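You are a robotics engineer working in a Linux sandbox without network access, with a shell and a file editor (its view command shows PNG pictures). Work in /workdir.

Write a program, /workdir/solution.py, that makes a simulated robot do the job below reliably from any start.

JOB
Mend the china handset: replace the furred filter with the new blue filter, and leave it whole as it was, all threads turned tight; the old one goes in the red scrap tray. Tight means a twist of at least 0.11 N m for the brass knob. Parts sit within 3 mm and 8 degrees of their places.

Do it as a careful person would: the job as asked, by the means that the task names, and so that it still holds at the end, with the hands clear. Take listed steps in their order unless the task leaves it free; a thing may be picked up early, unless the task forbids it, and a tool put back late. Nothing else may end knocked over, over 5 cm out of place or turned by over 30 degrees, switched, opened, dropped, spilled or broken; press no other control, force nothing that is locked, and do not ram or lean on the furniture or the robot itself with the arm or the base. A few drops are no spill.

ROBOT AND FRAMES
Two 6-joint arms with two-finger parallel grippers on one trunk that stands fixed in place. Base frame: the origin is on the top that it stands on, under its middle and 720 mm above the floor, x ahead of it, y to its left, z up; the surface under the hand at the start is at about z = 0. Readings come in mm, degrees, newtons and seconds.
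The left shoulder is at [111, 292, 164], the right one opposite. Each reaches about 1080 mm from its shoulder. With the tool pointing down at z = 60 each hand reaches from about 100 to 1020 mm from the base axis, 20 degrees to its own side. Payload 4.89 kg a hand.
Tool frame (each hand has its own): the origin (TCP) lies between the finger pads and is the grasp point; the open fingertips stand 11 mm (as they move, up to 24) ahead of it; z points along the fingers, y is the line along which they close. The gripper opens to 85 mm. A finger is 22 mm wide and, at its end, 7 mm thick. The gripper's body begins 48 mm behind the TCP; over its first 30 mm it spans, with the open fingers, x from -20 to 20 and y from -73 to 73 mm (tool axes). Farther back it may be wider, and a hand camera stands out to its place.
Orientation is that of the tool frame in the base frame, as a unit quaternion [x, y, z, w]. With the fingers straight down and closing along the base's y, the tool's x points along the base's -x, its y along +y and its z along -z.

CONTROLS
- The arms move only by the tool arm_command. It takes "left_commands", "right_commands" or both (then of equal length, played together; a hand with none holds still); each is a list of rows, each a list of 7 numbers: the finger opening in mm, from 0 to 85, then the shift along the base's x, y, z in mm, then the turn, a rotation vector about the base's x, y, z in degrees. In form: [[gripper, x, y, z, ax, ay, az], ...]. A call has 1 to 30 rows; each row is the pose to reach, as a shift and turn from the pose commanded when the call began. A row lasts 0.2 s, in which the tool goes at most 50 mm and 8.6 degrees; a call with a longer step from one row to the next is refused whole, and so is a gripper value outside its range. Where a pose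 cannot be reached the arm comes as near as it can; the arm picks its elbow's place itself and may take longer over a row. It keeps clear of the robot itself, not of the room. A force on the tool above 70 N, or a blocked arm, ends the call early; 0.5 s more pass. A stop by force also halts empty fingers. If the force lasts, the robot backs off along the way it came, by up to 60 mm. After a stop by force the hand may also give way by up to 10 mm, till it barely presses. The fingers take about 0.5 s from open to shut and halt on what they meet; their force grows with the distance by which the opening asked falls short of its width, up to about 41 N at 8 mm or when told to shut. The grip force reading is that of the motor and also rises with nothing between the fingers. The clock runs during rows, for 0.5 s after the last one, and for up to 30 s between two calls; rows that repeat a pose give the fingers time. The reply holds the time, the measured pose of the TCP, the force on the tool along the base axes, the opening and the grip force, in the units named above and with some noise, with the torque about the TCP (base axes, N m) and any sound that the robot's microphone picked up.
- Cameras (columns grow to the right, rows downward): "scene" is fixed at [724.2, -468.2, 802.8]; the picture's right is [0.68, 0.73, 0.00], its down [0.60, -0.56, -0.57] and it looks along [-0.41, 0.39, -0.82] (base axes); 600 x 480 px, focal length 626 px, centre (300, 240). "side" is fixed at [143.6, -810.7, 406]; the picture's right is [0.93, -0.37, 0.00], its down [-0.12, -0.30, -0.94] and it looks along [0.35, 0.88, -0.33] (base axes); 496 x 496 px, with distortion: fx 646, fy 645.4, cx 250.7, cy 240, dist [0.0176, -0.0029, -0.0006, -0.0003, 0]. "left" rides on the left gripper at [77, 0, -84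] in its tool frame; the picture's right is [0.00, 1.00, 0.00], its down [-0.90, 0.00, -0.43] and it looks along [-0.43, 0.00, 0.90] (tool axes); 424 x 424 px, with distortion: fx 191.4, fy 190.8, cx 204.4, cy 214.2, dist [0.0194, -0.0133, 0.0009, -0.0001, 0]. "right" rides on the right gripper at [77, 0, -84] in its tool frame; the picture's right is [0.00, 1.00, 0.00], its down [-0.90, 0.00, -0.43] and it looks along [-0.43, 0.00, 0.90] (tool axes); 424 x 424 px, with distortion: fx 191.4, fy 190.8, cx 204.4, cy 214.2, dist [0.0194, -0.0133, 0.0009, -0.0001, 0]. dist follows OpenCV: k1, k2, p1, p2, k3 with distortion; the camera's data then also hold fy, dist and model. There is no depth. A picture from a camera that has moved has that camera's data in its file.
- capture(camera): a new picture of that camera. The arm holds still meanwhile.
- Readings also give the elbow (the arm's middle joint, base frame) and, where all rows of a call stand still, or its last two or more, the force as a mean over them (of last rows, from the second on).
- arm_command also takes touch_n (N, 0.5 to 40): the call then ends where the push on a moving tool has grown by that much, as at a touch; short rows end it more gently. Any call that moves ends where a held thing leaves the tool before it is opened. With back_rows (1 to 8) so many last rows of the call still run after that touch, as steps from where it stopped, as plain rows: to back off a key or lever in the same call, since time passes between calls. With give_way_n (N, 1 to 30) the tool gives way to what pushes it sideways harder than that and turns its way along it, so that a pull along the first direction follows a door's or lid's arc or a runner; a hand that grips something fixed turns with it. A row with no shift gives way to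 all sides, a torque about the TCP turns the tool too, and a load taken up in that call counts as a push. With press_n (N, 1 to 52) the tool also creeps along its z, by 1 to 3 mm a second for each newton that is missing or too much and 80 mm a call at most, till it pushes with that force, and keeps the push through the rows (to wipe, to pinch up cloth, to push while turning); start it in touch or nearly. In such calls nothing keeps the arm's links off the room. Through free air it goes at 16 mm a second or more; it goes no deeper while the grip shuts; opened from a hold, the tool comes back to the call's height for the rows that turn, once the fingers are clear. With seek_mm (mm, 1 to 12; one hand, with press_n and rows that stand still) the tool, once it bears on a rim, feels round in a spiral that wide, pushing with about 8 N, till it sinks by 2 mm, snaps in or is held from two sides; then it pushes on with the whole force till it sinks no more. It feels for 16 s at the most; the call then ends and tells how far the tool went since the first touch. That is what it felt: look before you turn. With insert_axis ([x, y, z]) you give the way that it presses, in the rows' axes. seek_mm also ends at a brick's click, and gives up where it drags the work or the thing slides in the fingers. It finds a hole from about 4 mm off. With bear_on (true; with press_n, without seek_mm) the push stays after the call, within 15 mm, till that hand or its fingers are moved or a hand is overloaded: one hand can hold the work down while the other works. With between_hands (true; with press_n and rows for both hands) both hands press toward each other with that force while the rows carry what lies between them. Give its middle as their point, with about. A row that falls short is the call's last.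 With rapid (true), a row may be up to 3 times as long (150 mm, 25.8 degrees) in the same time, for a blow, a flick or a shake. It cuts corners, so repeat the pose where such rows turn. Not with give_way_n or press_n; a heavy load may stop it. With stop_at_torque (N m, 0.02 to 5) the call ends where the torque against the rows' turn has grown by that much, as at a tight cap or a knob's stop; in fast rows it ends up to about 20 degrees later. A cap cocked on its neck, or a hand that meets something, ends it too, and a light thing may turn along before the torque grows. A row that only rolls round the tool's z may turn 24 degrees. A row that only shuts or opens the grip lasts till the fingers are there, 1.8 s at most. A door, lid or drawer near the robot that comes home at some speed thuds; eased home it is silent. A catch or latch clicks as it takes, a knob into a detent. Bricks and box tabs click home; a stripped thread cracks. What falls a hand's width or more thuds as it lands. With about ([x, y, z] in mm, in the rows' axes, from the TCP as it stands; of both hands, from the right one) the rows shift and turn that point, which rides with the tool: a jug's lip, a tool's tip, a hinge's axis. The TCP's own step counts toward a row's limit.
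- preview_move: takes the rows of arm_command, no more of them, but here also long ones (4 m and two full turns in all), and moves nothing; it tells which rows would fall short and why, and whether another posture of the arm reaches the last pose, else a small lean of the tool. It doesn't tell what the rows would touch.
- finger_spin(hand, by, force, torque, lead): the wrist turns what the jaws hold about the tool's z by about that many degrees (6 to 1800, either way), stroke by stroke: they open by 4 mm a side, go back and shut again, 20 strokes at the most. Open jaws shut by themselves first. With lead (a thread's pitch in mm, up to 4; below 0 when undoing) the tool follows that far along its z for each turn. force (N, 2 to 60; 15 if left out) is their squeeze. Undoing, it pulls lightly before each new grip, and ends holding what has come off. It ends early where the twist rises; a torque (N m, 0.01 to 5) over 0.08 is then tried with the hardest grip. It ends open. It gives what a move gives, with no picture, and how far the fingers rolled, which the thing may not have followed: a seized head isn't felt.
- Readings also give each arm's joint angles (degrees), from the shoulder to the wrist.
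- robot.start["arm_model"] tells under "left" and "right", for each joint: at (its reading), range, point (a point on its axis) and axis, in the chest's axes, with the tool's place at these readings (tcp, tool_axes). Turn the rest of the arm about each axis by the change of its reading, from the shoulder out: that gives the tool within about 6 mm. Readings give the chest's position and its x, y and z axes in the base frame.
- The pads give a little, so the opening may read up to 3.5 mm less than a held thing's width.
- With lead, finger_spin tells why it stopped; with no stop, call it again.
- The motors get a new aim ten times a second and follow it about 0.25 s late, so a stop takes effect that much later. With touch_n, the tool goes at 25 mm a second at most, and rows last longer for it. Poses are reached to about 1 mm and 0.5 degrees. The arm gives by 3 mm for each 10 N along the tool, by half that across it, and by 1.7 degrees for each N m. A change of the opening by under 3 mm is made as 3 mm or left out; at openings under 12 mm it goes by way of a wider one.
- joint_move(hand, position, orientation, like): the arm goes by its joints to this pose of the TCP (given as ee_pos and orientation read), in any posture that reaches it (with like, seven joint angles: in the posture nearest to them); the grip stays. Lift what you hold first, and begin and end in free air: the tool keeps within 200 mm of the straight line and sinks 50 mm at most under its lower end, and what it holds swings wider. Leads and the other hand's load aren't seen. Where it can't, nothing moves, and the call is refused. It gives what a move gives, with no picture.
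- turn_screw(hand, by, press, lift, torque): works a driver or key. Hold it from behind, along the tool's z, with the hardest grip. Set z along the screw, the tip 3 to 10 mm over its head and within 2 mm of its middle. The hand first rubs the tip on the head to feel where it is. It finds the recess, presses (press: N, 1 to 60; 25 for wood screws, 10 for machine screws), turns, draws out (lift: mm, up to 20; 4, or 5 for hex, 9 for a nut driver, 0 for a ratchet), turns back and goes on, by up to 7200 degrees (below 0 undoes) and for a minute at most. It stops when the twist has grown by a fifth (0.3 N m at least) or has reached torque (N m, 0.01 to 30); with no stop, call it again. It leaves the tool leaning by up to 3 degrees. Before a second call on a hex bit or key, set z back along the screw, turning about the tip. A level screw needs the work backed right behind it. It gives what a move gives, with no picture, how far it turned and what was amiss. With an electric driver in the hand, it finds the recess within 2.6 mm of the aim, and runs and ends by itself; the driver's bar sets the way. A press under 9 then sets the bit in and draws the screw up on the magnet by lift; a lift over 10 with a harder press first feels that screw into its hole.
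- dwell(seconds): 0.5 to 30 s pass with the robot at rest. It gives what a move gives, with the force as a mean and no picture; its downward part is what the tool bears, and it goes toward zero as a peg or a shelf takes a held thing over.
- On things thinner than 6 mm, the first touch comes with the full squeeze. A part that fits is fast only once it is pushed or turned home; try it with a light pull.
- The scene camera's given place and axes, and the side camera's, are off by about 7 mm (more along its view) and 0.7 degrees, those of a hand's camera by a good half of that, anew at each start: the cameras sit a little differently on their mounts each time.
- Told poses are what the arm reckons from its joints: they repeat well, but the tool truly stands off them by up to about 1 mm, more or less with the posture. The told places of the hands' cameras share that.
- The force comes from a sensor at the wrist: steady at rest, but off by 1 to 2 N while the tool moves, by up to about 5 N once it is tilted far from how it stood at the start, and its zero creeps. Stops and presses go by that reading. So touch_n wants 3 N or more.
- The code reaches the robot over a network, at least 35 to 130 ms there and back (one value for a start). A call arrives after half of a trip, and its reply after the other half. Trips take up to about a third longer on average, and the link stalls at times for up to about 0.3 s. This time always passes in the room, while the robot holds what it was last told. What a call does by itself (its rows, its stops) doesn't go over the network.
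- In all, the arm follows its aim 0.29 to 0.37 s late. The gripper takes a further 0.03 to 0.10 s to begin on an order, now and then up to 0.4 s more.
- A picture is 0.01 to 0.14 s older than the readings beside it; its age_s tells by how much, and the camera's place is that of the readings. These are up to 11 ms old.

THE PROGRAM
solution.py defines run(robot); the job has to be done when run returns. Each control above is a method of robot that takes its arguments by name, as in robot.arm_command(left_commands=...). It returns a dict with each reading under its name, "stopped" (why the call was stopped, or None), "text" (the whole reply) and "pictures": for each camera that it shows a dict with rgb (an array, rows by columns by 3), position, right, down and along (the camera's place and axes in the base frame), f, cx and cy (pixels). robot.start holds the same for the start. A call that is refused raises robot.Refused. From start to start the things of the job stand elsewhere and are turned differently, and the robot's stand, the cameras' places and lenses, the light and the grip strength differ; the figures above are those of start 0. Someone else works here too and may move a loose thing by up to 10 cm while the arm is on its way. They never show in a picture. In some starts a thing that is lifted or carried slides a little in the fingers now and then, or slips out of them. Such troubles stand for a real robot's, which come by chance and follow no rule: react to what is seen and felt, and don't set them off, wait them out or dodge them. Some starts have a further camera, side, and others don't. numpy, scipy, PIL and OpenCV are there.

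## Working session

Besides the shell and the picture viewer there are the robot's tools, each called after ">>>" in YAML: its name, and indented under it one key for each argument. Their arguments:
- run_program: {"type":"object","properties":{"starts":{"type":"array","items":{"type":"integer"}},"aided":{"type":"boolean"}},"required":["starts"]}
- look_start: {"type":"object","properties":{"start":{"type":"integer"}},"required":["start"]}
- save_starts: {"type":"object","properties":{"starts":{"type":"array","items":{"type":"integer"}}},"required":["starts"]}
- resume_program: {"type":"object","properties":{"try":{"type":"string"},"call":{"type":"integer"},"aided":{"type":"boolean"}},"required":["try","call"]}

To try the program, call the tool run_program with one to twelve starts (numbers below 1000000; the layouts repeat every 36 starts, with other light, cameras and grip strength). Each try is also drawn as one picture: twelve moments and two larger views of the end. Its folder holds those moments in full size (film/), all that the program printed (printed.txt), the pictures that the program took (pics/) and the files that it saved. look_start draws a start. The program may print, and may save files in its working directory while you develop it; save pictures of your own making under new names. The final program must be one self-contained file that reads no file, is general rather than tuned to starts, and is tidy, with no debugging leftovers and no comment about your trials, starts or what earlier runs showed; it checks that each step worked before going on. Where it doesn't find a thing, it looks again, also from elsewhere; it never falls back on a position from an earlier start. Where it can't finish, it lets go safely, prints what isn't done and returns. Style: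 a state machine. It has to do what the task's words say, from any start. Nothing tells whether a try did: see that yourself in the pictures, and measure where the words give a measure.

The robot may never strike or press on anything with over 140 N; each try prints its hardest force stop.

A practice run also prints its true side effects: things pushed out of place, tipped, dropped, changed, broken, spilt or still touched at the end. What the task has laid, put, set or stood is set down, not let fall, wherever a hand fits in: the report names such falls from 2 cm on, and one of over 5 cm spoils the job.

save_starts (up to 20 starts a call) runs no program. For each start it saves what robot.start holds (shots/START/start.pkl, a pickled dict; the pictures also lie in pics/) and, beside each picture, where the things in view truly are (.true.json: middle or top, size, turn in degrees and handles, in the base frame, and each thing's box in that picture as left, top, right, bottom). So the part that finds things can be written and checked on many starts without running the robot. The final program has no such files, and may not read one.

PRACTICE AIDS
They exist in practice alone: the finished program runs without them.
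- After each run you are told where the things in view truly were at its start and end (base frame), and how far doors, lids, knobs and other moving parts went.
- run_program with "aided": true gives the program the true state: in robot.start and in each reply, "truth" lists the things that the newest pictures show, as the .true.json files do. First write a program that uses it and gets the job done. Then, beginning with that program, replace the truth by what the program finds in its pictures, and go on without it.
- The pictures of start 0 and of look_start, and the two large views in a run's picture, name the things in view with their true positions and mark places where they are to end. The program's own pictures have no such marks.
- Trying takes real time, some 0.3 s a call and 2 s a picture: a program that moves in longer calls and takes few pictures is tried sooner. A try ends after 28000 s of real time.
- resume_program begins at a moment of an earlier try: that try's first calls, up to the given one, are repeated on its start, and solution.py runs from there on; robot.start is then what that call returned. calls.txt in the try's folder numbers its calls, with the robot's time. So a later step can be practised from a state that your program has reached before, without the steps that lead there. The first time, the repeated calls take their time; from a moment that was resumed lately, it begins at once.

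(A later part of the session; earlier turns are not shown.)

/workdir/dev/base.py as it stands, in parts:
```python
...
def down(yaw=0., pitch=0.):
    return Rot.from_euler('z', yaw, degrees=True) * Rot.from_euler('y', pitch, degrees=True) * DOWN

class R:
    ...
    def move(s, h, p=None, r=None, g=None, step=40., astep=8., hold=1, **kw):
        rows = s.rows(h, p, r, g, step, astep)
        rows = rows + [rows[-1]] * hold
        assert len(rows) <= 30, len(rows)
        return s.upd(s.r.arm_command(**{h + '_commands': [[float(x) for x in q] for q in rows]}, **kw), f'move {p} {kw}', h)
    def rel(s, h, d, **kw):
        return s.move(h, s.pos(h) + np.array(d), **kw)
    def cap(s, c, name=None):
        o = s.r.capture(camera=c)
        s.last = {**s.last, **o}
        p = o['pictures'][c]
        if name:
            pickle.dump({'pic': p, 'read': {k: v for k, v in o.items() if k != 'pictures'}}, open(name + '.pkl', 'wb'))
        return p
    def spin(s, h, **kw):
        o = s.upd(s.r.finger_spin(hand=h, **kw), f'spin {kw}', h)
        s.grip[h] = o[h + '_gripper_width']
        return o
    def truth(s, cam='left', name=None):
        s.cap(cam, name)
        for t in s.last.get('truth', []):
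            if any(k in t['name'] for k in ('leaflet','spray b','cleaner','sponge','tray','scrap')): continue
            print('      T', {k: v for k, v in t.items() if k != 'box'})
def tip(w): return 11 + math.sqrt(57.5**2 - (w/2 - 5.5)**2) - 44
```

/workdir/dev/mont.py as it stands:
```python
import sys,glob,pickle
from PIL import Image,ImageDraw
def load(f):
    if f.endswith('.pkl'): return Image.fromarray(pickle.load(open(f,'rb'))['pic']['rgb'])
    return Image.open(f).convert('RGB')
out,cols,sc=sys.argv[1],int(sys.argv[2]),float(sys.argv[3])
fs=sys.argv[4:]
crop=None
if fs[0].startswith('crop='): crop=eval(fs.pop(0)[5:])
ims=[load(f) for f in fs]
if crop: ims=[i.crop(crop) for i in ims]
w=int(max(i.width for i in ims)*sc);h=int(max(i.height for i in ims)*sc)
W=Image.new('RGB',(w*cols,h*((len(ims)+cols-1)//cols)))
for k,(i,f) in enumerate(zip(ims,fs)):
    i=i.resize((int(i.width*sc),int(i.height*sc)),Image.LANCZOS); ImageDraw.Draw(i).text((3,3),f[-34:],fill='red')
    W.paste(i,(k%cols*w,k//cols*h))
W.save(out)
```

View /workdir/pics/m.png

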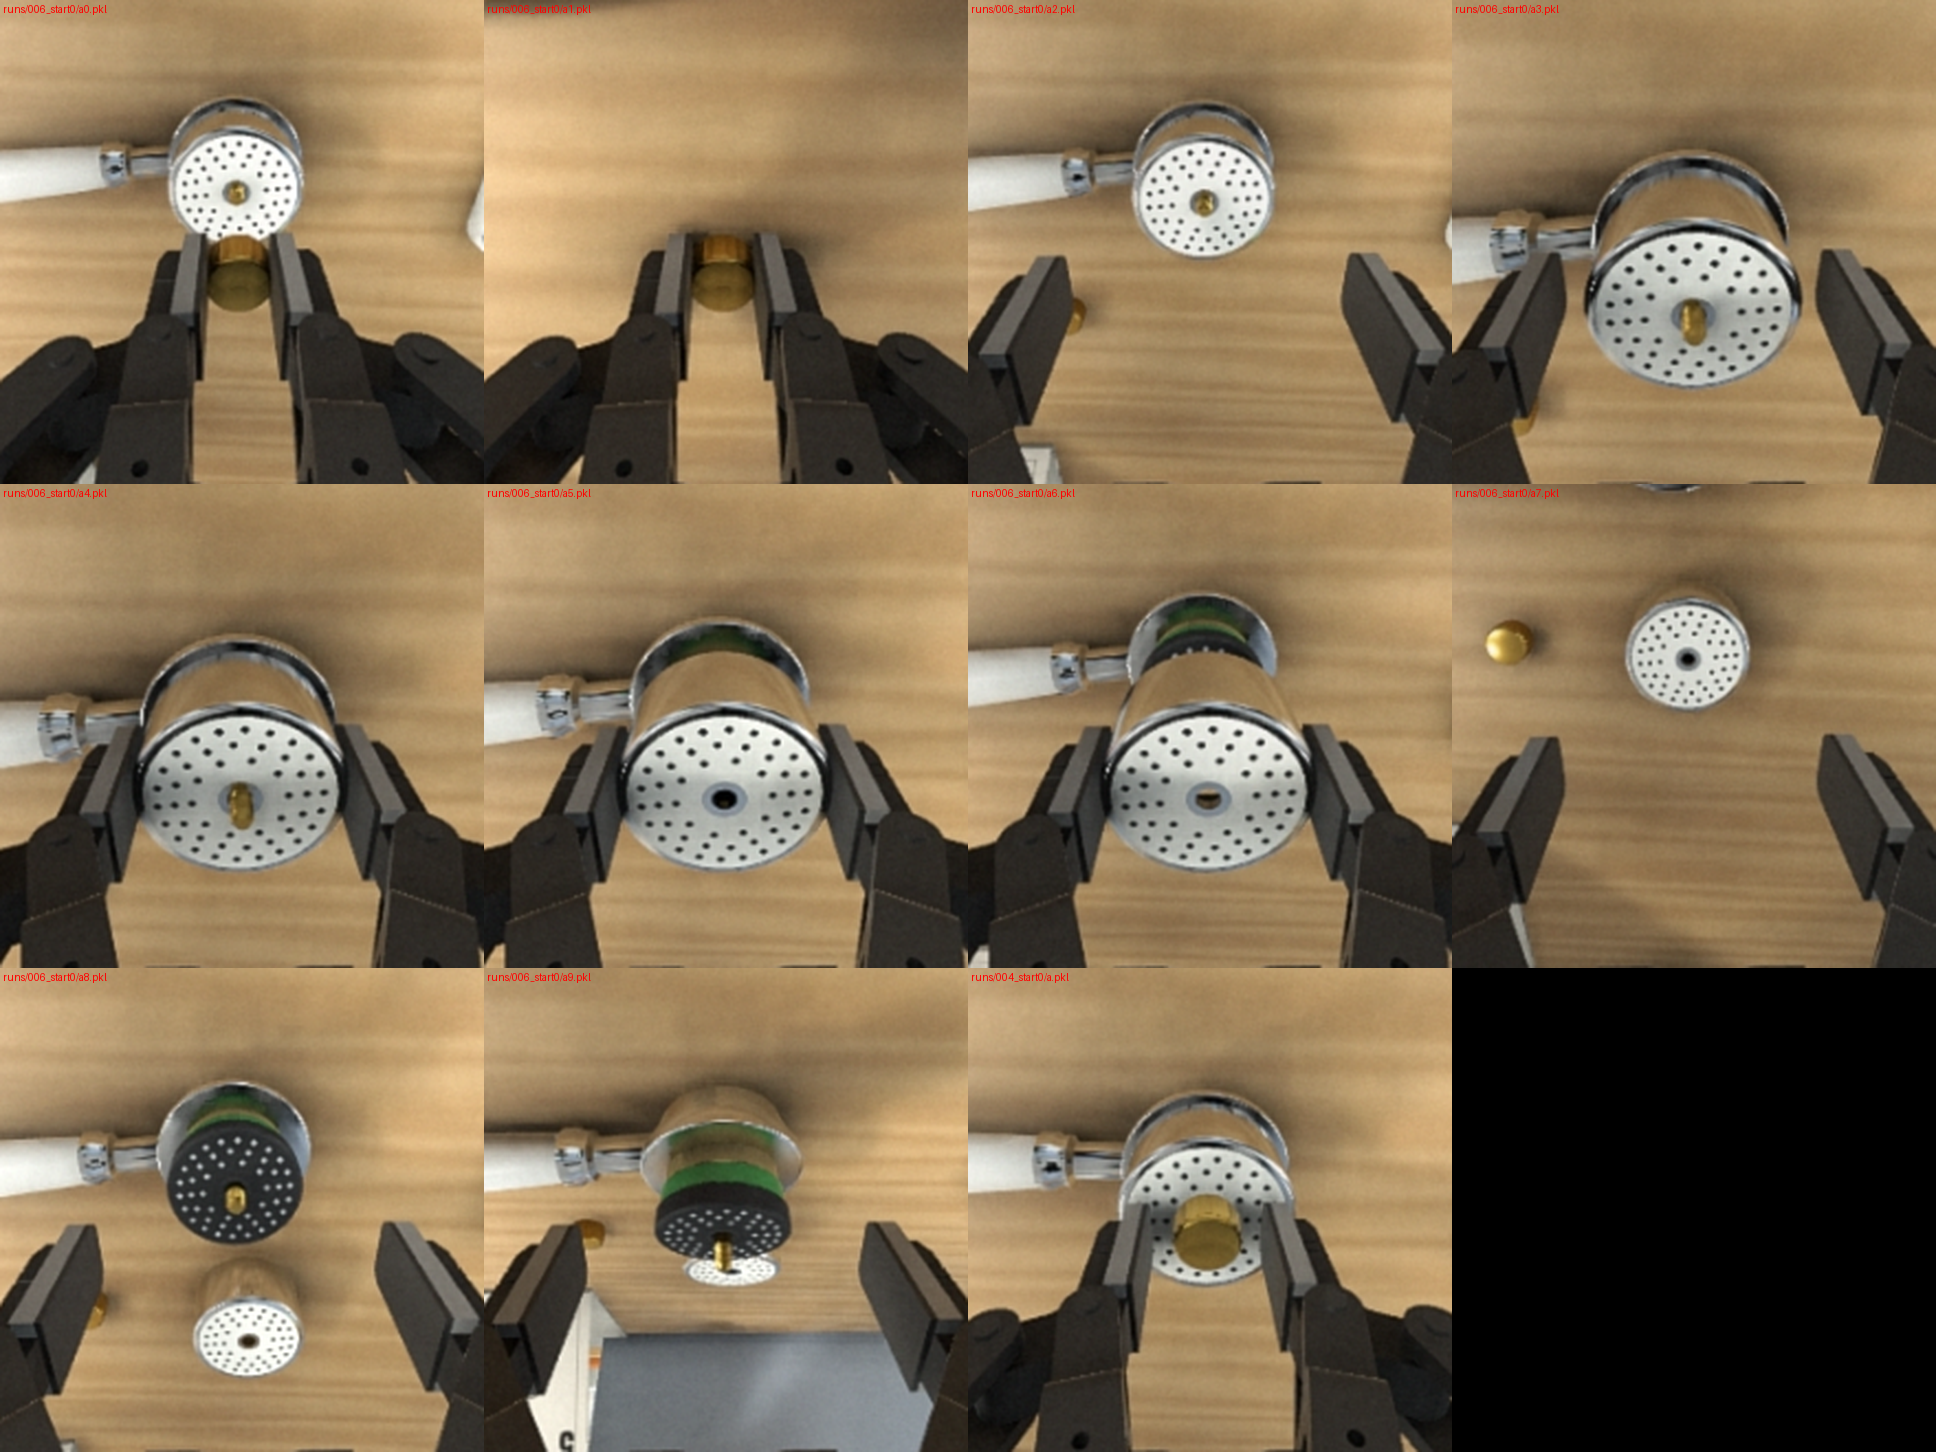

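```bash
cd /workdir; cat >> dev/base.py <<'E'
def tr(r, name):
    for t in r.last['truth']:
        if t['name'] == name: return np.array(t['centre'])
E
cat > dev/e5.py <<'E'
def run(robot):
    r = R(robot)
    H = np.array([298,143.])
    for nm, w, z0, spot in (('k',50,44,(400,230)),('g',47,35,(330,240)),('f',44,26,(220,160))):
        z = z0 + 1.5 + tip(w)
        r.move('left',[*H,110],down(),g=w+14)
        r.cap('left',nm+'0')
        r.move('left',[*H,z],down())
        r.move('left',g=0,hold=3)
        r.cap('left',nm+'1')
        r.move('left',[*H,z+72-z0],step=5)
        r.truth(name=nm+'2')
        r.move('left',[*spot,z+72-z0])
        r.move('left',[*spot,z-z0+6])
        r.rel('left',[0,0,-12],step=2,touch_n=4)
        r.move('left',g=w+14,hold=3)
        r.move('left',[*spot,60])
        r.cap('left',nm+'3')
        r.move('left',[*spot,110])
    r.move('left',[*H,110],down())
    r.cap('left','s0')
    r.move('left',[*H,80],down())
    r.cap('left','s1')
    r.move('left',[265,143,70],down(0,-30))
    r.truth(name='s2')
    r.move('left',[*H,200],down())
    r.cap('left','s3')
E
cat dev/base.py dev/e5.py > solution.py; tail -1 runs/006_start0/calls.txt
```

```text
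44 250.2 s arm_command
```

>>> resume_program:
  try: "runs/006_start0"
  call: 44
  aided: true

```text
start 0: the program ran to its end; ended at 304 s after 50 calls; force stops 0; side effects: none; picture: runs/007_start0/film.png
truly, at the start (base frame, mm): china handset body middle [298.0, 70.0, 33.0], turned -90.0 degrees; blue filter middle [288.0, 397.0, 9.0], turned 180.0 degrees; spray rose middle [298.0, 142.0, 42.0], turned -90.0 degrees; brass knob middle [298.0, 142.0, 64.0], turned -90.0 degrees; scrap top [305.0, -176.0, 4.0], turned -110.0 degrees; glass cleaner spray middle [661.0, 480.0, 374.0], turned -180.0 degrees; bathroom cleaner spray middle [661.0, 350.0, 374.0], turned -180.0 degrees; tile sponge middle [650.0, 110.0, 277.0]; bathroom cleaner trigger middle [693.0, 350.0, 437.0], turned to -0.0 degrees (shut 0.0, open 22.0); cleaning sponge middle [650.0, 230.0, 277.0]; handset leaflet middle [622.0, -180.0, 133.0], turned -90.0 degrees; white spares tray middle [303.0, 352.0, 8.0], turned -95.0 degrees
truly, at the end (base frame, mm): china handset body middle [305.0, 71.0, 33.0], turned -85.0 degrees; blue filter middle [286.0, 402.0, 9.0], turned -179.0 degrees; green swirl disc middle [330.0, 240.0, 5.0], turned -85.0 degrees; black nozzle disc middle [400.0, 229.0, 5.0], turned -80.0 degrees; spray rose middle [400.0, 150.0, 16.0], turned -81.0 degrees; brass knob middle [401.0, 60.0, 7.0], turned -94.0 degrees; furred filter middle [220.0, 160.0, 5.0], turned -85.0 degrees; scrap top [305.0, -176.0, 4.0], turned -110.0 degrees; white spares tray middle [302.0, 358.0, 8.0], turned -94.0 degrees; handset leaflet middle [622.0, -180.0, 133.0], turned -90.0 degrees; red scrap tray middle [305.0, -176.0, 8.0], turned -110.0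 degrees; tile sponge middle [650.0, 110.0, 277.0]; cleaning sponge middle [650.0, 230.0, 277.0]; bathroom cleaner spray middle [661.0, 350.0, 374.0], turned -180.0 degrees
truly, parts that move: bathroom cleaner trigger turns from 0 (shut) to 22 (open) degrees: -0 at the start, -0 to -0 on the way, -0 at the end
w a turn about the tool's z of: [200.0, -140.0]"]
move [220, 160, 110] {} t 297.6 stopped None []
    left [220.0, 159.7, 109.7] [0.001, 1.0, 0.002, 0.003] [0.7, 0.0, -0.5] [-0.02, 0.08, 0.01] 58.5 0.1 [32.7, -21.9, 0.0, 143.7, 122.0, 90.3, 32.6]
    >> ["left joints allow a turn about the tool's z of: [200.0, -140.0]"]
move [np.float64(298.0), np.float64(143.0), 110] {} t 298.9 stopped None []
    left [298.6, 142.2, 109.8] [0.002, 1.0, -0.001, -0.001] [0.7, 0.5, 1.6] [-0.09, 0.09, 0.0] 58.5 0.1 [27.7, -10.4, 0.0, 136.4, 125.9, 89.8, 27.6]
    >> ["left joints allow a turn about the tool's z of: [200.0, -140.0]"]
move [np.float64(298.0), np.float64(143.0), 80] {} t 300.1 stopped None []
    left [297.3, 143.7, 80.2] [-0.003, 1.0, -0.002, 0.0] [0.7, 0.3, 0.3] [-0.04, 0.07, 0.01] 58.5 0.0 [27.7, -7.0, 0.0, 139.3, 132.3, 89.8, 28.0]
    >> ["left joints allow a turn about the tool's z of: [200.0, -140.0]"]
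move [265, 143, 70] {} t 301.9 stopped None []
    left [265.4, 142.3, 70.0] [-0.001, 0.966, 0.002, 0.259] [-0.6, -0.8, 0.4] [0.11, -0.03, 0.06] 58.5 0.0 [45.8, -2.5, 0.0, 154.5, 173.8, 111.3, 41.9]
    >> ["left joints allow a turn about the tool's z of: [210.0, -130.0]"]
      T {'name': 'china handset body', 'centre': [305.0, 71.0, 33.0], 'size': [208.0, 65.0, 66.0], 'yaw': -85.0, 'tilt': 0, 'foot_top_z': [0.0, 66.0]}
      T {'name': 'blue filter', 'centre': [286.0, 402.0, 9.0], 'size': [44.0, 44.0, 9.0], 'yaw': -179.0, 'tilt': 0, 'foot_top_z': [4.0, 13.0]}
      T {'name': 'green swirl disc', 'centre': [330.0, 240.0, 5.0], 'size': [47.0, 47.0, 9.0], 'yaw': -85.0, 'tilt': 0, 'foot_top_z': [0.0, 9.0]}
      T {'name': 'black nozzle disc', 'centre': [400.0, 229.0, 5.0], 'size': [50.0, 50.0, 9.0], 'yaw': -80.0, 'tilt': 0, 'foot_top_z': [0.0, 9.0]}
      T {'name': 'spray rose', 'centre': [400.0, 150.0, 16.0], 'size': [58.0, 58.0, 31.0], 'yaw': -81.0, 'tilt': 0, 'foot_top_z': [0.0, 31.0]}
      T {'name': 'brass knob', 'centre': [401.0, 60.0, 7.0], 'size': [20.0, 20.0, 14.0], 'yaw': -94.0, 'tilt': 0, 'foot_top_z': [0.0, 15.0]}
      T {'name': 'furred filter', 'centre': [220.0, 160.0, 5.0], 'size': [44.0, 44.0, 9.0], 'yaw': -85.0, 'tilt': 0, 'foot_top_z': [0.0, 9.0]}
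move [np.float64(298.0), np.float64(143.0), 200] {} t 303.7 stopped None []
    left [296.9, 143.5, 200.4] [0.0, 1.0, 0.0, 0.0] [0.5, 0.2, 0.3] [-0.03, 0.06, -0.01] 58.5 0.1 [27.8, -18.2, 0.0, 126.8, 108.6, 90.0, 27.8]
    >> ["left joints allow a turn about the tool's z of: [200.0, -140.0]"]
```

```bash
cd /workdir; grep -v '  T \|>>' runs/007_start0/printed.txt | sed 's/np.float64//g' | cut -c1-110 | grep -A1 'None {}\|touch' | grep -v '^--'; python3 dev/mont.py pics/m.png 4 2.0 'crop=(100,130,320,350)' runs/007_start0/[kgfs][0-9].pkl
```

```text
move None {} t 254.4 stopped None []
    left [298.1, 143.0, 67.3] [-0.002, 1.0, -0.003, -0.003] [1.3, 0.5, -0.2] [-0.07, 0.16, 0.03] 49.8 40.8 [27
move [399.8 229.6  16.2] {'touch_n': 4} t 261.3 stopped stopped in row 5 (left hand): the force on the tool ch
    left [400.0, 229.4, 23.2] [-0.002, 1.0, -0.003, -0.002] [0.4, -0.1, 1.3] [0.01, 0.03, 0.01] 49.0 38.7 [8.9
move None {} t 263.0 stopped None []
    left [399.9, 229.4, 23.1] [-0.002, 1.0, -0.003, -0.002] [0.9, -0.2, 1.0] [0.01, 0.12, 0.02] 63.8 0.0 [8.9,
move None {} t 270.3 stopped None []
    left [297.7, 143.2, 58.5] [0.002, 1.0, -0.002, -0.001] [0.4, -0.2, 0.8] [0.01, 0.03, 0.01] 46.7 41.5 [27.6
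move [329.4 240.6  16.7] {'touch_n': 4} t 277.4 stopped stopped in row 5 (left hand): the force on the tool ch
    left [330.0, 240.5, 23.5] [0.002, 1.0, -0.002, -0.001] [1.1, 0.6, 1.2] [-0.1, 0.11, 0.0] 46.7 40.4 [9.1, -
move None {} t 279.1 stopped None []
    left [329.9, 240.5, 23.5] [0.002, 1.0, -0.002, -0.001] [1.1, 0.6, 0.8] [-0.09, 0.14, 0.01] 61.6 0.1 [9.1, 
move None {} t 286.2 stopped None []
    left [297.7, 143.0, 49.8] [0.001, 1.0, 0.002, 0.003] [0.7, 1.0, 0.3] [-0.16, 0.08, 0.01] 43.7 40.5 [28.1, 
move [220.1 160.1  17.4] {'touch_n': 4} t 293.4 stopped stopped in row 5 (left hand): the force on the tool ch
    left [220.2, 160.1, 24.0] [0.001, 1.0, 0.002, 0.003] [1.4, 0.3, 0.9] [-0.06, 0.15, 0.01] 43.7 40.4 [32.6, 
move None {} t 295.1 stopped None []
    left [220.1, 160.1, 24.0] [0.001, 1.0, 0.002, 0.003] [1.2, -0.1, 0.3] [0.01, 0.16, 0.01] 58.5 0.0 [32.6, -
```

View /workdir/pics/m.png

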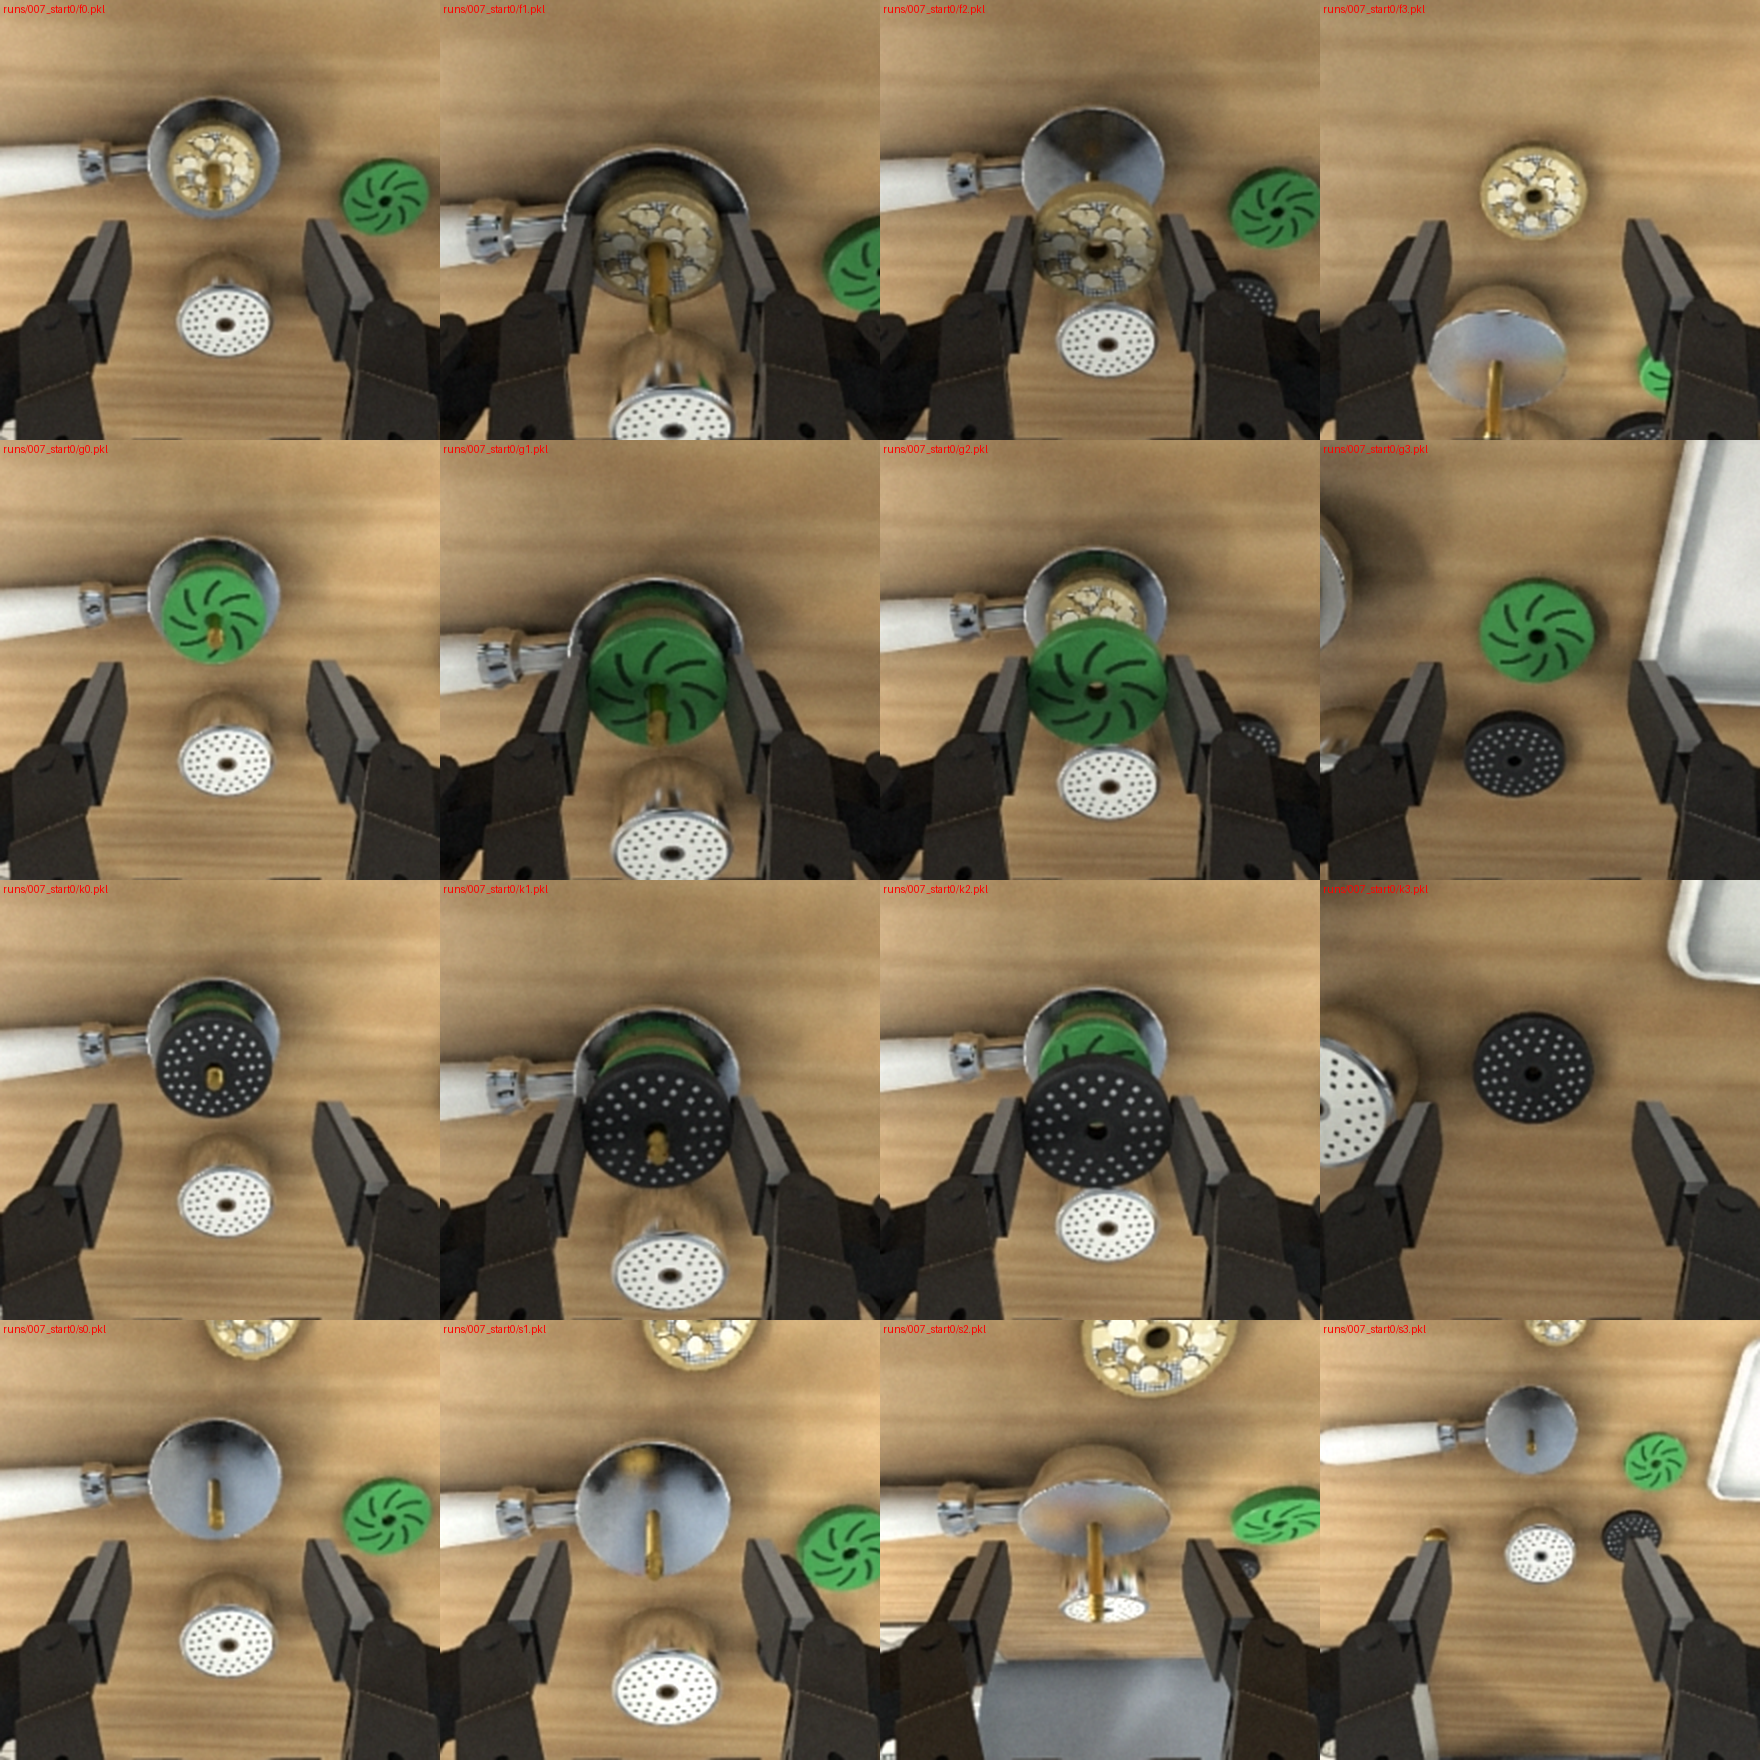

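```bash
cd /workdir; cat > dev/e6.py <<'E'
def run(robot):
    r = R(robot)
    H = np.array([298,142.7])
    for nm, w, z0, spot, zs, yaw in (('b',44,26,(286,402),4,90),('g',47,35,(330,240),0,90),('k',50,44,(400,229),0,90),('r',58,26,(400,150),0,0),('n',20,66,(401,60),0,0)):
        lift = 10 if nm=='r' else 1.5
        dz = lift + tip(w)
        r.move('left',[*spot,110],down(yaw),g=w+12)
        r.move('left',[*spot,zs+dz+20],down(yaw))
        r.move('left',[*spot,zs+dz],down(yaw),step=10)
        r.move('left',g=0,hold=3)
        r.move('left',[*spot,dz+76],down(yaw))
        r.move('left',[*H,dz+76],down(0 if nm=='b' else yaw))
        r.truth(name=nm+'2')
        if nm=='n': break
        o = r.move('left',[*H,dz+z0-3],step=3,touch_n=5)
        r.truth(name=nm+'3')
        r.move('left',g=w+12,hold=3)
        r.move('left',[*H,110])
    r.move('left',[*H,dz+55],step=1,touch_n=4)
    r.truth(name='n3')
E
cat dev/base.py dev/e6.py > solution.py; tail -1 runs/007_start0/calls.txt
```

```text
94 303.8 s capture
```

>>> resume_program:
  try: "runs/007_start0"
  call: 94
  aided: true

```text
start 0: the program ran to its end; ended at 385 s after 53 calls; force stops 0; side effects: hs knob is still touched; picture: runs/008_start0/film.png
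truly, at the start (base frame, mm): china handset body middle [298.0, 70.0, 33.0], turned -90.0 degrees; blue filter middle [288.0, 397.0, 9.0], turned 180.0 degrees; spray rose middle [298.0, 142.0, 42.0], turned -90.0 degrees; brass knob middle [298.0, 142.0, 64.0], turned -90.0 degrees; scrap top [305.0, -176.0, 4.0], turned -110.0 degrees; glass cleaner spray middle [661.0, 480.0, 374.0], turned -180.0 degrees; bathroom cleaner spray middle [661.0, 350.0, 374.0], turned -180.0 degrees; tile sponge middle [650.0, 110.0, 277.0]; bathroom cleaner trigger middle [693.0, 350.0, 437.0], turned to -0.0 degrees (shut 0.0, open 22.0); cleaning sponge middle [650.0, 230.0, 277.0]; handset leaflet middle [622.0, -180.0, 133.0], turned -90.0 degrees; white spares tray middle [303.0, 352.0, 8.0], turned -95.0 degrees
truly, at the end (base frame, mm): china handset body middle [305.0, 72.0, 33.0], turned -85.0 degrees; blue filter middle [283.0, 341.0, 9.0], turned -176.0 degrees; green swirl disc middle [298.0, 142.0, 31.0], turned -84.0 degrees; black nozzle disc middle [298.0, 143.0, 40.0], turned -84.0 degrees; spray rose middle [299.0, 143.0, 42.0], turned -81.0 degrees; brass knob middle [298.0, 143.0, 70.0], turned -94.0 degrees; furred filter middle [220.0, 160.0, 5.0], turned -84.0 degrees; scrap top [305.0, -176.0, 4.0], turned -110.0 degrees; white spares tray middle [302.0, 358.0, 8.0], turned -94.0 degrees; red scrap tray middle [305.0, -176.0, 8.0], turned -110.0 degrees; handset leaflet middle [622.0, -180.0, 133.0], turned -90.0 degrees; tile sponge middle [650.0, 110.0, 277.0]; cleaning sponge middle [650.0, 230.0, 277.0]
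truly, parts that move: bathroom cleaner trigger turns from 0 (shut) to 22 (open) degrees: -0 at the start, -0 to -0 on the way, -0 at the end
: [283.0, 341.0, 9.0], 'size': [44.0, 44.0, 9.0], 'yaw': -176.0, 'tilt': 0, 'foot_top_z': [4.0, 13.0]}
      T {'name': 'green swirl disc', 'centre': [298.0, 143.0, 31.0], 'size': [47.0, 47.0, 9.0], 'yaw': -84.0, 'tilt': 0, 'foot_top_z': [26.0, 35.0]}
      T {'name': 'black nozzle disc', 'centre': [298.0, 143.0, 40.0], 'size': [50.0, 50.0, 9.0], 'yaw': -84.0, 'tilt': 0, 'foot_top_z': [35.0, 44.0]}
      T {'name': 'spray rose', 'centre': [299.0, 143.0, 42.0], 'size': [58.0, 58.0, 31.0], 'yaw': -81.0, 'tilt': 0, 'foot_top_z': [26.0, 57.0]}
      T {'name': 'brass knob', 'centre': [299.0, 143.0, 83.0], 'size': [20.0, 20.0, 14.0], 'yaw': -94.0, 'tilt': 0, 'foot_top_z': [75.0, 90.0]}
      T {'name': 'furred filter', 'centre': [220.0, 160.0, 5.0], 'size': [44.0, 44.0, 9.0], 'yaw': -84.0, 'tilt': 0, 'foot_top_z': [0.0, 9.0]}
move [np.float64(298.0), np.float64(142.7), 80.82364259186605] {'touch_n': 4} t 385.0 stopped stopped in row 15 (left hand): the force on the tool changed by as much as was asked; the commanded pose now lies on the row's line, as far along as the tool got []
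    left [297.8, 142.6, 88.9] [0.0, 1.0, 0.001, 0.002] [0.8, 0.4, 0.7] [-0.03, 0.11, 0.0] 20.1 40.7 [28.0, -8.0, 0.0, 138.4, 130.5, 90.2, 28.0]
    >> ["left joints allow a turn about the tool's z of: [200.0, -140.0]", "stopped in row 15 (left hand): the force on the tool changed by as much as was asked; the commanded pose now lies on the row's line, as far along as the tool got"]
      T {'name': 'china handset body', 'centre': [305.0, 72.0, 33.0], 'size': [208.0, 65.0, 66.0], 'yaw': -85.0, 'tilt': 0, 'foot_top_z': [0.0, 66.0]}
      T {'name': 'blue filter', 'centre': [283.0, 341.0, 9.0], 'size': [44.0, 44.0, 9.0], 'yaw': -176.0, 'tilt': 0, 'foot_top_z': [4.0, 13.0]}
      T {'name': 'green swirl disc', 'centre': [298.0, 142.0, 31.0], 'size': [47.0, 47.0, 9.0], 'yaw': -84.0, 'tilt': 0, 'foot_top_z': [26.0, 35.0]}
      T {'name': 'black nozzle disc', 'centre': [298.0, 143.0, 40.0], 'size': [50.0, 50.0, 9.0], 'yaw': -84.0, 'tilt': 0, 'foot_top_z': [35.0, 44.0]}
      T {'name': 'spray rose', 'centre': [299.0, 143.0, 42.0], 'size': [58.0, 58.0, 31.0], 'yaw': -81.0, 'tilt': 0, 'foot_top_z': [26.0, 57.0]}
      T {'name': 'brass knob', 'centre': [298.0, 143.0, 70.0], 'size': [20.0, 20.0, 14.0], 'yaw': -94.0, 'tilt': 0, 'foot_top_z': [63.0, 78.0]}
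      T {'name': 'furred filter', 'centre': [220.0, 160.0, 5.0], 'size': [44.0, 44.0, 9.0], 'yaw': -84.0, 'tilt': 0, 'foot_top_z': [0.0, 9.0]}
```

```bash
cd /workdir; grep -v '  T \|>>' runs/008_start0/printed.txt | sed 's/np.float64//g' | cut -c1-130 | head -64; cat > dev/e7.py <<'E'
def run(robot):
    r = R(robot)
    r.grip['left']=0
    for k in range(4):
        o = r.spin('left', by=1080, force=25, lead=1, torque=0.2)
        r.truth(name=f'c{k}')
        if o['stopped']: break
E
cat dev/base.py dev/e7.py > solution.py; tail -1 runs/008_start0/calls.txt
```

```text
move [286, 402, 110] {} t 307.1 stopped None []
    left [285.7, 402.0, 109.5] [0.707, -0.707, -0.001, 0.001] [0.8, 0.3, 0.3] [-0.05, 0.08, 0.0] 55.5 0.2 [-31.6, -42.8, 0.0, 151.
move [286, 402, 47.581757415681636] {} t 308.2 stopped None []
    left [286.4, 402.4, 52.1] [-0.707, 0.708, 0.001, -0.001] [0.4, 0.5, 1.2] [-0.08, 0.03, 0.0] 55.5 0.1 [-31.6, -34.5, 0.0, 158.6
move [286, 402, 27.581757415681636] {} t 309.1 stopped None []
    left [286.4, 402.3, 52.1] [-0.707, 0.708, 0.001, -0.001] [0.3, 0.2, 0.8] [-0.05, 0.02, 0.01] 55.5 0.1 [-31.6, -34.6, 0.0, 158.
move None {} t 311.2 stopped None []
    left [286.4, 402.3, 52.1] [-0.707, 0.708, 0.001, -0.001] [0.2, 0.3, 0.8] [-0.07, 0.0, 0.01] 0.0 33.1 [-31.6, -34.6, 0.0, 158.6
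move [286, 402, 99.58175741568164] {} t 312.5 stopped None []
    left [285.6, 401.7, 100.3] [0.71, -0.705, 0.0, -0.001] [0.3, 0.7, 0.5] [-0.11, 0.02, -0.01] 0.0 32.7 [-31.5, -42.2, 0.0, 152.6
move [(298.0), (142.7), 99.58175741568164] {} t 315.8 stopped None []
    left [297.9, 142.5, 99.5] [0.002, 1.0, -0.003, -0.001] [0.0, 0.2, 0.2] [-0.03, -0.01, 0.0] 0.0 32.9 [27.7, -9.4, 0.0, 137.5, 1
move [(298.0), (142.7), 46.581757415681636] {'touch_n': 5} t 317.6 stopped stopped in row 6 (left hand): the force on the tool cha
    left [298.2, 143.0, 90.3] [0.001, 1.0, -0.003, -0.001] [0.7, -0.2, 1.1] [0.02, 0.07, 0.0] 0.0 31.0 [27.6, -8.2, 0.0, 138.3, 13
move None {} t 319.6 stopped None []
    left [298.1, 143.0, 90.5] [0.001, 1.0, -0.003, -0.001] [0.8, -0.1, 0.8] [0.01, 0.1, 0.01] 55.9 0.0 [27.6, -8.2, 0.0, 138.3, 13
move [(298.0), (142.7), 110] {} t 320.7 stopped None []
    left [298.0, 142.8, 109.3] [0.002, 1.0, -0.003, -0.001] [0.4, 0.3, 0.2] [-0.05, 0.04, -0.02] 55.9 0.1 [27.6, -10.6, 0.0, 136.6
move [330, 240, 110] {} t 324.0 stopped None []
    left [329.7, 239.8, 110.0] [-0.706, 0.708, 0.001, 0.001] [0.5, 0.0, 0.1] [-0.01, 0.03, 0.0] 58.9 0.1 [9.5, -18.0, 0.0, 141.4, 
move [330, 240, 43.109980772748855] {} t 325.3 stopped None []
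    left [330.3, 239.9, 43.6] [0.708, -0.706, 0.0, 0.001] [0.2, 0.4, 0.2] [-0.06, 0.0, 0.0] 58.9 0.1 [9.2, -7.7, 0.0, 147.5, 139.6
move [330, 240, 23.109980772748855] {} t 326.8 stopped None []
    left [330.2, 240.0, 23.0] [0.708, -0.706, 0.0, 0.001] [0.3, 0.2, 0.6] [-0.05, 0.04, 0.0] 58.9 0.0 [9.2, -3.5, 0.0, 149.0, 145.
move None {} t 328.5 stopped None []
    left [330.1, 240.0, 23.0] [0.708, -0.706, 0.0, 0.001] [0.3, 0.0, 0.8] [0.0, 0.03, 0.0] 46.7 40.6 [9.2, -3.6, 0.0, 149.0, 145.3
move [330, 240, 99.10998077274886] {} t 329.8 stopped None []
    left [329.7, 240.3, 99.0] [-0.706, 0.708, -0.001, -0.001] [-0.3, 0.0, -0.1] [0.0, -0.05, 0.0] 46.7 40.5 [9.2, -16.8, 0.0, 142.
move [(298.0), (142.7), 99.10998077274886] {} t 331.3 stopped None []
    left [298.1, 142.6, 99.0] [-0.706, 0.708, 0.0, 0.0] [1.3, 0.6, 0.6] [-0.09, 0.16, 0.0] 46.7 41.0 [27.8, -9.2, 0.0, 137.4, 128.
move [(298.0), (142.7), 55.109980772748855] {'touch_n': 5} t 335.3 stopped None []
    left [298.6, 142.4, 55.4] [-0.706, 0.708, 0.0, 0.0] [0.7, 0.2, 0.7] [-0.03, 0.09, 0.0] 46.7 40.1 [27.8, -3.0, 0.0, 140.9, 137.
move None {} t 337.1 stopped None []
    left [298.6, 142.4, 55.4] [-0.706, 0.708, 0.0, 0.0] [0.7, 0.1, 0.5] [-0.02, 0.08, 0.0] 59.7 0.1 [27.8, -3.0, 0.0, 140.9, 137.9
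move [(298.0), (142.7), 110] {} t 338.4 stopped None []
    left [297.5, 143.1, 109.7] [-0.706, 0.708, 0.0, 0.0] [0.6, 0.3, -0.4] [-0.04, 0.06, -0.01] 59.7 0.0 [27.8, -10.6, 0.0, 136.5, 
move [400, 229, 110] {} t 340.1 stopped None []
    left [400.5, 229.0, 109.9] [0.709, -0.705, 0.0, -0.003] [0.2, 0.2, 1.0] [-0.04, 0.0, 0.0] 62.7 0.0 [9.4, -6.5, 0.0, 133.2, 126
move [400, 229, 42.59251334519408] {} t 341.4 stopped None []
    left [399.8, 228.7, 42.7] [-0.706, 0.708, 0.002, -0.002] [1.0, 0.2, 0.6] [-0.03, 0.13, 0.01] 62.7 0.1 [9.3, 2.6, 0.0, 138.1, 1
move [400, 229, 22.592513345194078] {} t 342.9 stopped None []
    left [399.9, 228.7, 22.7] [-0.706, 0.708, -0.001, 0.003] [0.1, -0.3, 1.4] [0.04, 0.0, 0.01] 62.7 0.1 [9.4, 5.8, 0.0, 139.6, 14
move None {} t 344.6 stopped None []
    left [399.9, 228.7, 22.9] [-0.706, 0.708, -0.001, 0.003] [0.5, -0.7, 1.6] [0.1, 0.05, 0.0] 49.8 40.5 [9.4, 5.7, 0.0, 139.6, 14
move [400, 229, 98.59251334519408] {} t 345.9 stopped None []
    left [399.9, 229.5, 98.4] [0.71, -0.705, -0.001, 0.002] [1.1, 0.2, -0.1] [-0.03, 0.14, 0.0] 49.8 40.9 [9.0, -5.2, 0.0, 134.2, 
move [(298.0), (142.7), 98.59251334519408] {} t 347.6 stopped None []
    left [297.8, 142.7, 98.6] [-0.706, 0.708, 0.001, -0.002] [0.2, -0.5, 0.6] [0.07, 0.02, 0.0] 49.8 40.3 [27.7, -9.2, 0.0, 137.4,
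move [(298.0), (142.7), 63.59251334519408] {'touch_n': 5} t 351.0 stopped None []
    left [298.1, 142.4, 63.8] [-0.706, 0.708, 0.001, -0.002] [0.2, -0.4, 0.5] [0.04, 0.0, 0.01] 49.8 41.4 [27.7, -4.4, 0.0, 140.3,
move None {} t 352.8 stopped None []
    left [298.1, 142.5, 63.8] [-0.706, 0.708, 0.001, -0.002] [0.3, -0.2, 0.7] [0.01, 0.03, 0.01] 62.3 0.1 [27.7, -4.4, 0.0, 140.3,
move [(298.0), (142.7), 110] {} t 354.1 stopped None []
    left [297.7, 143.1, 110.0] [-0.706, 0.708, 0.001, -0.002] [0.7, 0.0, 0.6] [0.0, 0.06, -0.01] 62.3 0.0 [27.7, -10.6, 0.0, 136.4
move [400, 150, 110] {} t 357.4 stopped None []
    left [400.4, 149.8, 110.0] [0.0, 1.0, -0.003, -0.001] [0.7, 0.4, 0.8] [-0.05, 0.08, 0.01] 70.3 0.1 [20.2, 0.1, 0.0, 127.1, 127
move [400, 150, 49.478567053607705] {} t 358.7 stopped None []
    left [399.9, 149.7, 49.5] [0.0, 1.0, 0.001, 0.001] [0.4, -0.2, 0.5] [0.01, 0.04, 0.01] 70.3 0.1 [20.6, 7.2, 0.0, 131.4, 138.7,
move [400, 150, 29.478567053607705] {} t 360.2 stopped None []
    left [399.9, 149.5, 29.2] [0.0, 1.0, 0.001, 0.001] [0.1, 0.1, 0.4] [-0.01, -0.01, 0.0] 70.3 0.0 [20.6, 10.1, 0.0, 132.4, 142.6
move None {} t 361.9 stopped None []
    left [399.9, 149.5, 29.3] [0.0, 1.0, 0.001, 0.001] [0.6, -0.4, 0.6] [0.06, 0.04, 0.0] 57.4 40.1 [20.6, 10.1, 0.0, 132.4, 142.6
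move [400, 150, 105.4785670536077] {} t 363.2 stopped None []
    left [400.2, 150.6, 105.5] [0.0, 1.0, -0.001, -0.003] [0.9, 0.0, -0.2] [-0.01, 0.1, -0.01] 57.4 40.4 [20.3, 0.6, 0.0, 127.4, 1
147 385.1 s capture
```

>>> resume_program:
  try: "runs/008_start0"
  call: 147
  aided: true

```text
start 0: the program ran to its end; ended at 633 s after 8 calls; force stops 0; side effects: none; picture: runs/009_start0/film.png
truly, at the start (base frame, mm): china handset body middle [298.0, 70.0, 33.0], turned -90.0 degrees; blue filter middle [288.0, 397.0, 9.0], turned 180.0 degrees; spray rose middle [298.0, 142.0, 42.0], turned -90.0 degrees; brass knob middle [298.0, 142.0, 64.0], turned -90.0 degrees; scrap top [305.0, -176.0, 4.0], turned -110.0 degrees; glass cleaner spray middle [661.0, 480.0, 374.0], turned -180.0 degrees; bathroom cleaner spray middle [661.0, 350.0, 374.0], turned -180.0 degrees; tile sponge middle [650.0, 110.0, 277.0]; bathroom cleaner trigger middle [693.0, 350.0, 437.0], turned to -0.0 degrees (shut 0.0, open 22.0); cleaning sponge middle [650.0, 230.0, 277.0]; handset leaflet middle [622.0, -180.0, 133.0], turned -90.0 degrees; white spares tray middle [303.0, 352.0, 8.0], turned -95.0 degrees
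truly, at the end (base frame, mm): china handset body middle [267.0, 80.0, 33.0], turned -117.0 degrees; blue filter middle [390.0, 360.0, 9.0], turned -132.0 degrees; green swirl disc middle [299.0, 143.0, 31.0], turned -118.0 degrees; black nozzle disc middle [300.0, 143.0, 40.0], turned -116.0 degrees; spray rose middle [300.0, 143.0, 41.0], turned -113.0 degrees; brass knob middle [299.0, 144.0, 64.0], turned -147.0 degrees; furred filter middle [433.0, -20.0, 5.0], turned -122.0 degrees; scrap top [305.0, -176.0, 4.0], turned -110.0 degrees; white spares tray middle [393.0, 388.0, 8.0], turned -49.0 degrees; red scrap tray middle [305.0, -176.0, 8.0], turned -110.0 degrees; handset leaflet middle [622.0, -180.0, 133.0], turned -90.0 degrees; tile sponge middle [650.0, 110.0, 277.0]; cleaning sponge middle [650.0, 230.0, 277.0]
truly, parts that move: bathroom cleaner trigger turns from 0 (shut) to 22 (open) degrees: -0 at the start, -0 to -0 on the way, -0 at the end
1.0, 0.007, -0.003, -0.002] [1.1, 0.5, 0.7] [-0.07, 0.17, 0.0] 30.4 0.1 [27.6, -6.8, 0.0, 138.6, 131.4, 90.0, -151.6]
    >> ['fingers rolled: 900.0', 'strokes: 6']
      T {'name': 'china handset body', 'centre': [317.0, 74.0, 33.0], 'size': [208.0, 65.0, 66.0], 'yaw': -77.0, 'tilt': 0, 'foot_top_z': [0.0, 66.0]}
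      T {'name': 'blue filter', 'centre': [390.0, 360.0, 9.0], 'size': [44.0, 44.0, 9.0], 'yaw': -132.0, 'tilt': 0, 'foot_top_z': [4.0, 13.0]}
      T {'name': 'green swirl disc', 'centre': [300.0, 144.0, 31.0], 'size': [47.0, 47.0, 9.0], 'yaw': -78.0, 'tilt': 0, 'foot_top_z': [26.0, 35.0]}
      T {'name': 'black nozzle disc', 'centre': [300.0, 144.0, 40.0], 'size': [50.0, 50.0, 9.0], 'yaw': -76.0, 'tilt': 0, 'foot_top_z': [35.0, 44.0]}
      T {'name': 'spray rose', 'centre': [301.0, 144.0, 42.0], 'size': [58.0, 58.0, 31.0], 'yaw': -73.0, 'tilt': 0, 'foot_top_z': [26.0, 57.0]}
      T {'name': 'brass knob', 'centre': [300.0, 144.0, 64.0], 'size': [20.0, 20.0, 14.0], 'yaw': -103.0, 'tilt': 0, 'foot_top_z': [57.0, 71.0]}
      T {'name': 'furred filter', 'centre': [433.0, -20.0, 5.0], 'size': [44.0, 44.0, 9.0], 'yaw': -122.0, 'tilt': 0, 'foot_top_z': [0.0, 9.0]}
spin {'by': 1080, 'force': 25, 'lead': 1, 'torque': 0.2} t 632.9 stopped None []
    left [299.6, 143.5, 81.5] [1.0, 0.004, -0.002, -0.001] [0.3, 0.3, -0.2] [-0.05, 0.04, 0.01] 29.6 0.1 [27.6, -6.7, 0.0, 138.7, 131.8, 90.0, -151.8]
    >> ['fingers rolled: 720.0', 'strokes: 7']
      T {'name': 'china handset body', 'centre': [267.0, 80.0, 33.0], 'size': [208.0, 65.0, 66.0], 'yaw': -117.0, 'tilt': 0, 'foot_top_z': [0.0, 66.0]}
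      T {'name': 'blue filter', 'centre': [390.0, 360.0, 9.0], 'size': [44.0, 44.0, 9.0], 'yaw': -132.0, 'tilt': 0, 'foot_top_z': [4.0, 13.0]}
      T {'name': 'green swirl disc', 'centre': [299.0, 143.0, 31.0], 'size': [47.0, 47.0, 9.0], 'yaw': -118.0, 'tilt': 0, 'foot_top_z': [26.0, 35.0]}
      T {'name': 'black nozzle disc', 'centre': [300.0, 143.0, 40.0], 'size': [50.0, 50.0, 9.0], 'yaw': -116.0, 'tilt': 0, 'foot_top_z': [35.0, 44.0]}
      T {'name': 'spray rose', 'centre': [300.0, 143.0, 41.0], 'size': [58.0, 58.0, 31.0], 'yaw': -113.0, 'tilt': 0, 'foot_top_z': [26.0, 57.0]}
      T {'name': 'brass knob', 'centre': [299.0, 144.0, 64.0], 'size': [20.0, 20.0, 14.0], 'yaw': -147.0, 'tilt': 0, 'foot_top_z': [57.0, 71.0]}
      T {'name': 'furred filter', 'centre': [433.0, -20.0, 5.0], 'size': [44.0, 44.0, 9.0], 'yaw': -122.0, 'tilt': 0, 'foot_top_z': [0.0, 9.0]}
```

```bash
cd /workdir; cat > dev/cam.py <<'E'
import numpy as np, cv2, pickle
def project(p, X):
    X=np.asarray(X,float)-p['position']
    z=X@p['along']; x=X@p['right']/z; y=X@p['down']/z
    if 'dist' in p:
        k1,k2,p1,p2,k3=p['dist']; r2=x*x+y*y; g=1+r2*(k1+r2*(k2+r2*k3))
        x,y=x*g+2*p1*x*y+p2*(r2+2*x*x), y*g+p1*(r2+2*y*y)+2*p2*x*y
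    return np.stack([p['cx']+p['f']*x,p['cy']+p.get('fy',p['f'])*y],-1)
def rect(p,c,z,half,res):
    g=np.arange(-half,half+1e-6,res)
    X,Y=np.meshgrid(c[0]+g,c[1]+g,indexing='ij')
    uv=project(p,np.stack([X,Y,np.full_like(X,z)],-1)).astype(np.float32)
    return cv2.remap(p['rgb'],uv[...,0],uv[...,1],cv2.INTER_CUBIC)
def L(f): return pickle.load(open(f,'rb'))['pic']
E
python3 - <<'E'
import sys; sys.path.insert(0,'dev')
from cam import *
from PIL import Image,ImageDraw
ims=[]
for n in ['h2','h3','h4']:
    p=L(f'runs/003_start0/{n}.pkl')
    im=rect(p,(298,70),14,120,0.2)[400:800]
    im=im.copy()
    for y in range(-40,181,10):
        c=int((y-70+120)/0.2); cv2.line(im,(c,0),(c,10),(255,0,0)); 
        if y%20==0: cv2.putText(im,str(y),(c-10,25),0,0.4,(255,0,0))
    for x in range(260,340,10):
        c=int((x-298+120)/0.2)-400; cv2.line(im,(0,c),(10,c),(255,0,0)); cv2.putText(im,str(x),(12,c+4),0,0.4,(255,0,0))
    ims.append(im)
Image.fromarray(np.vstack(ims)).save('pics/m.png')
E
```

```text
(no output)
```

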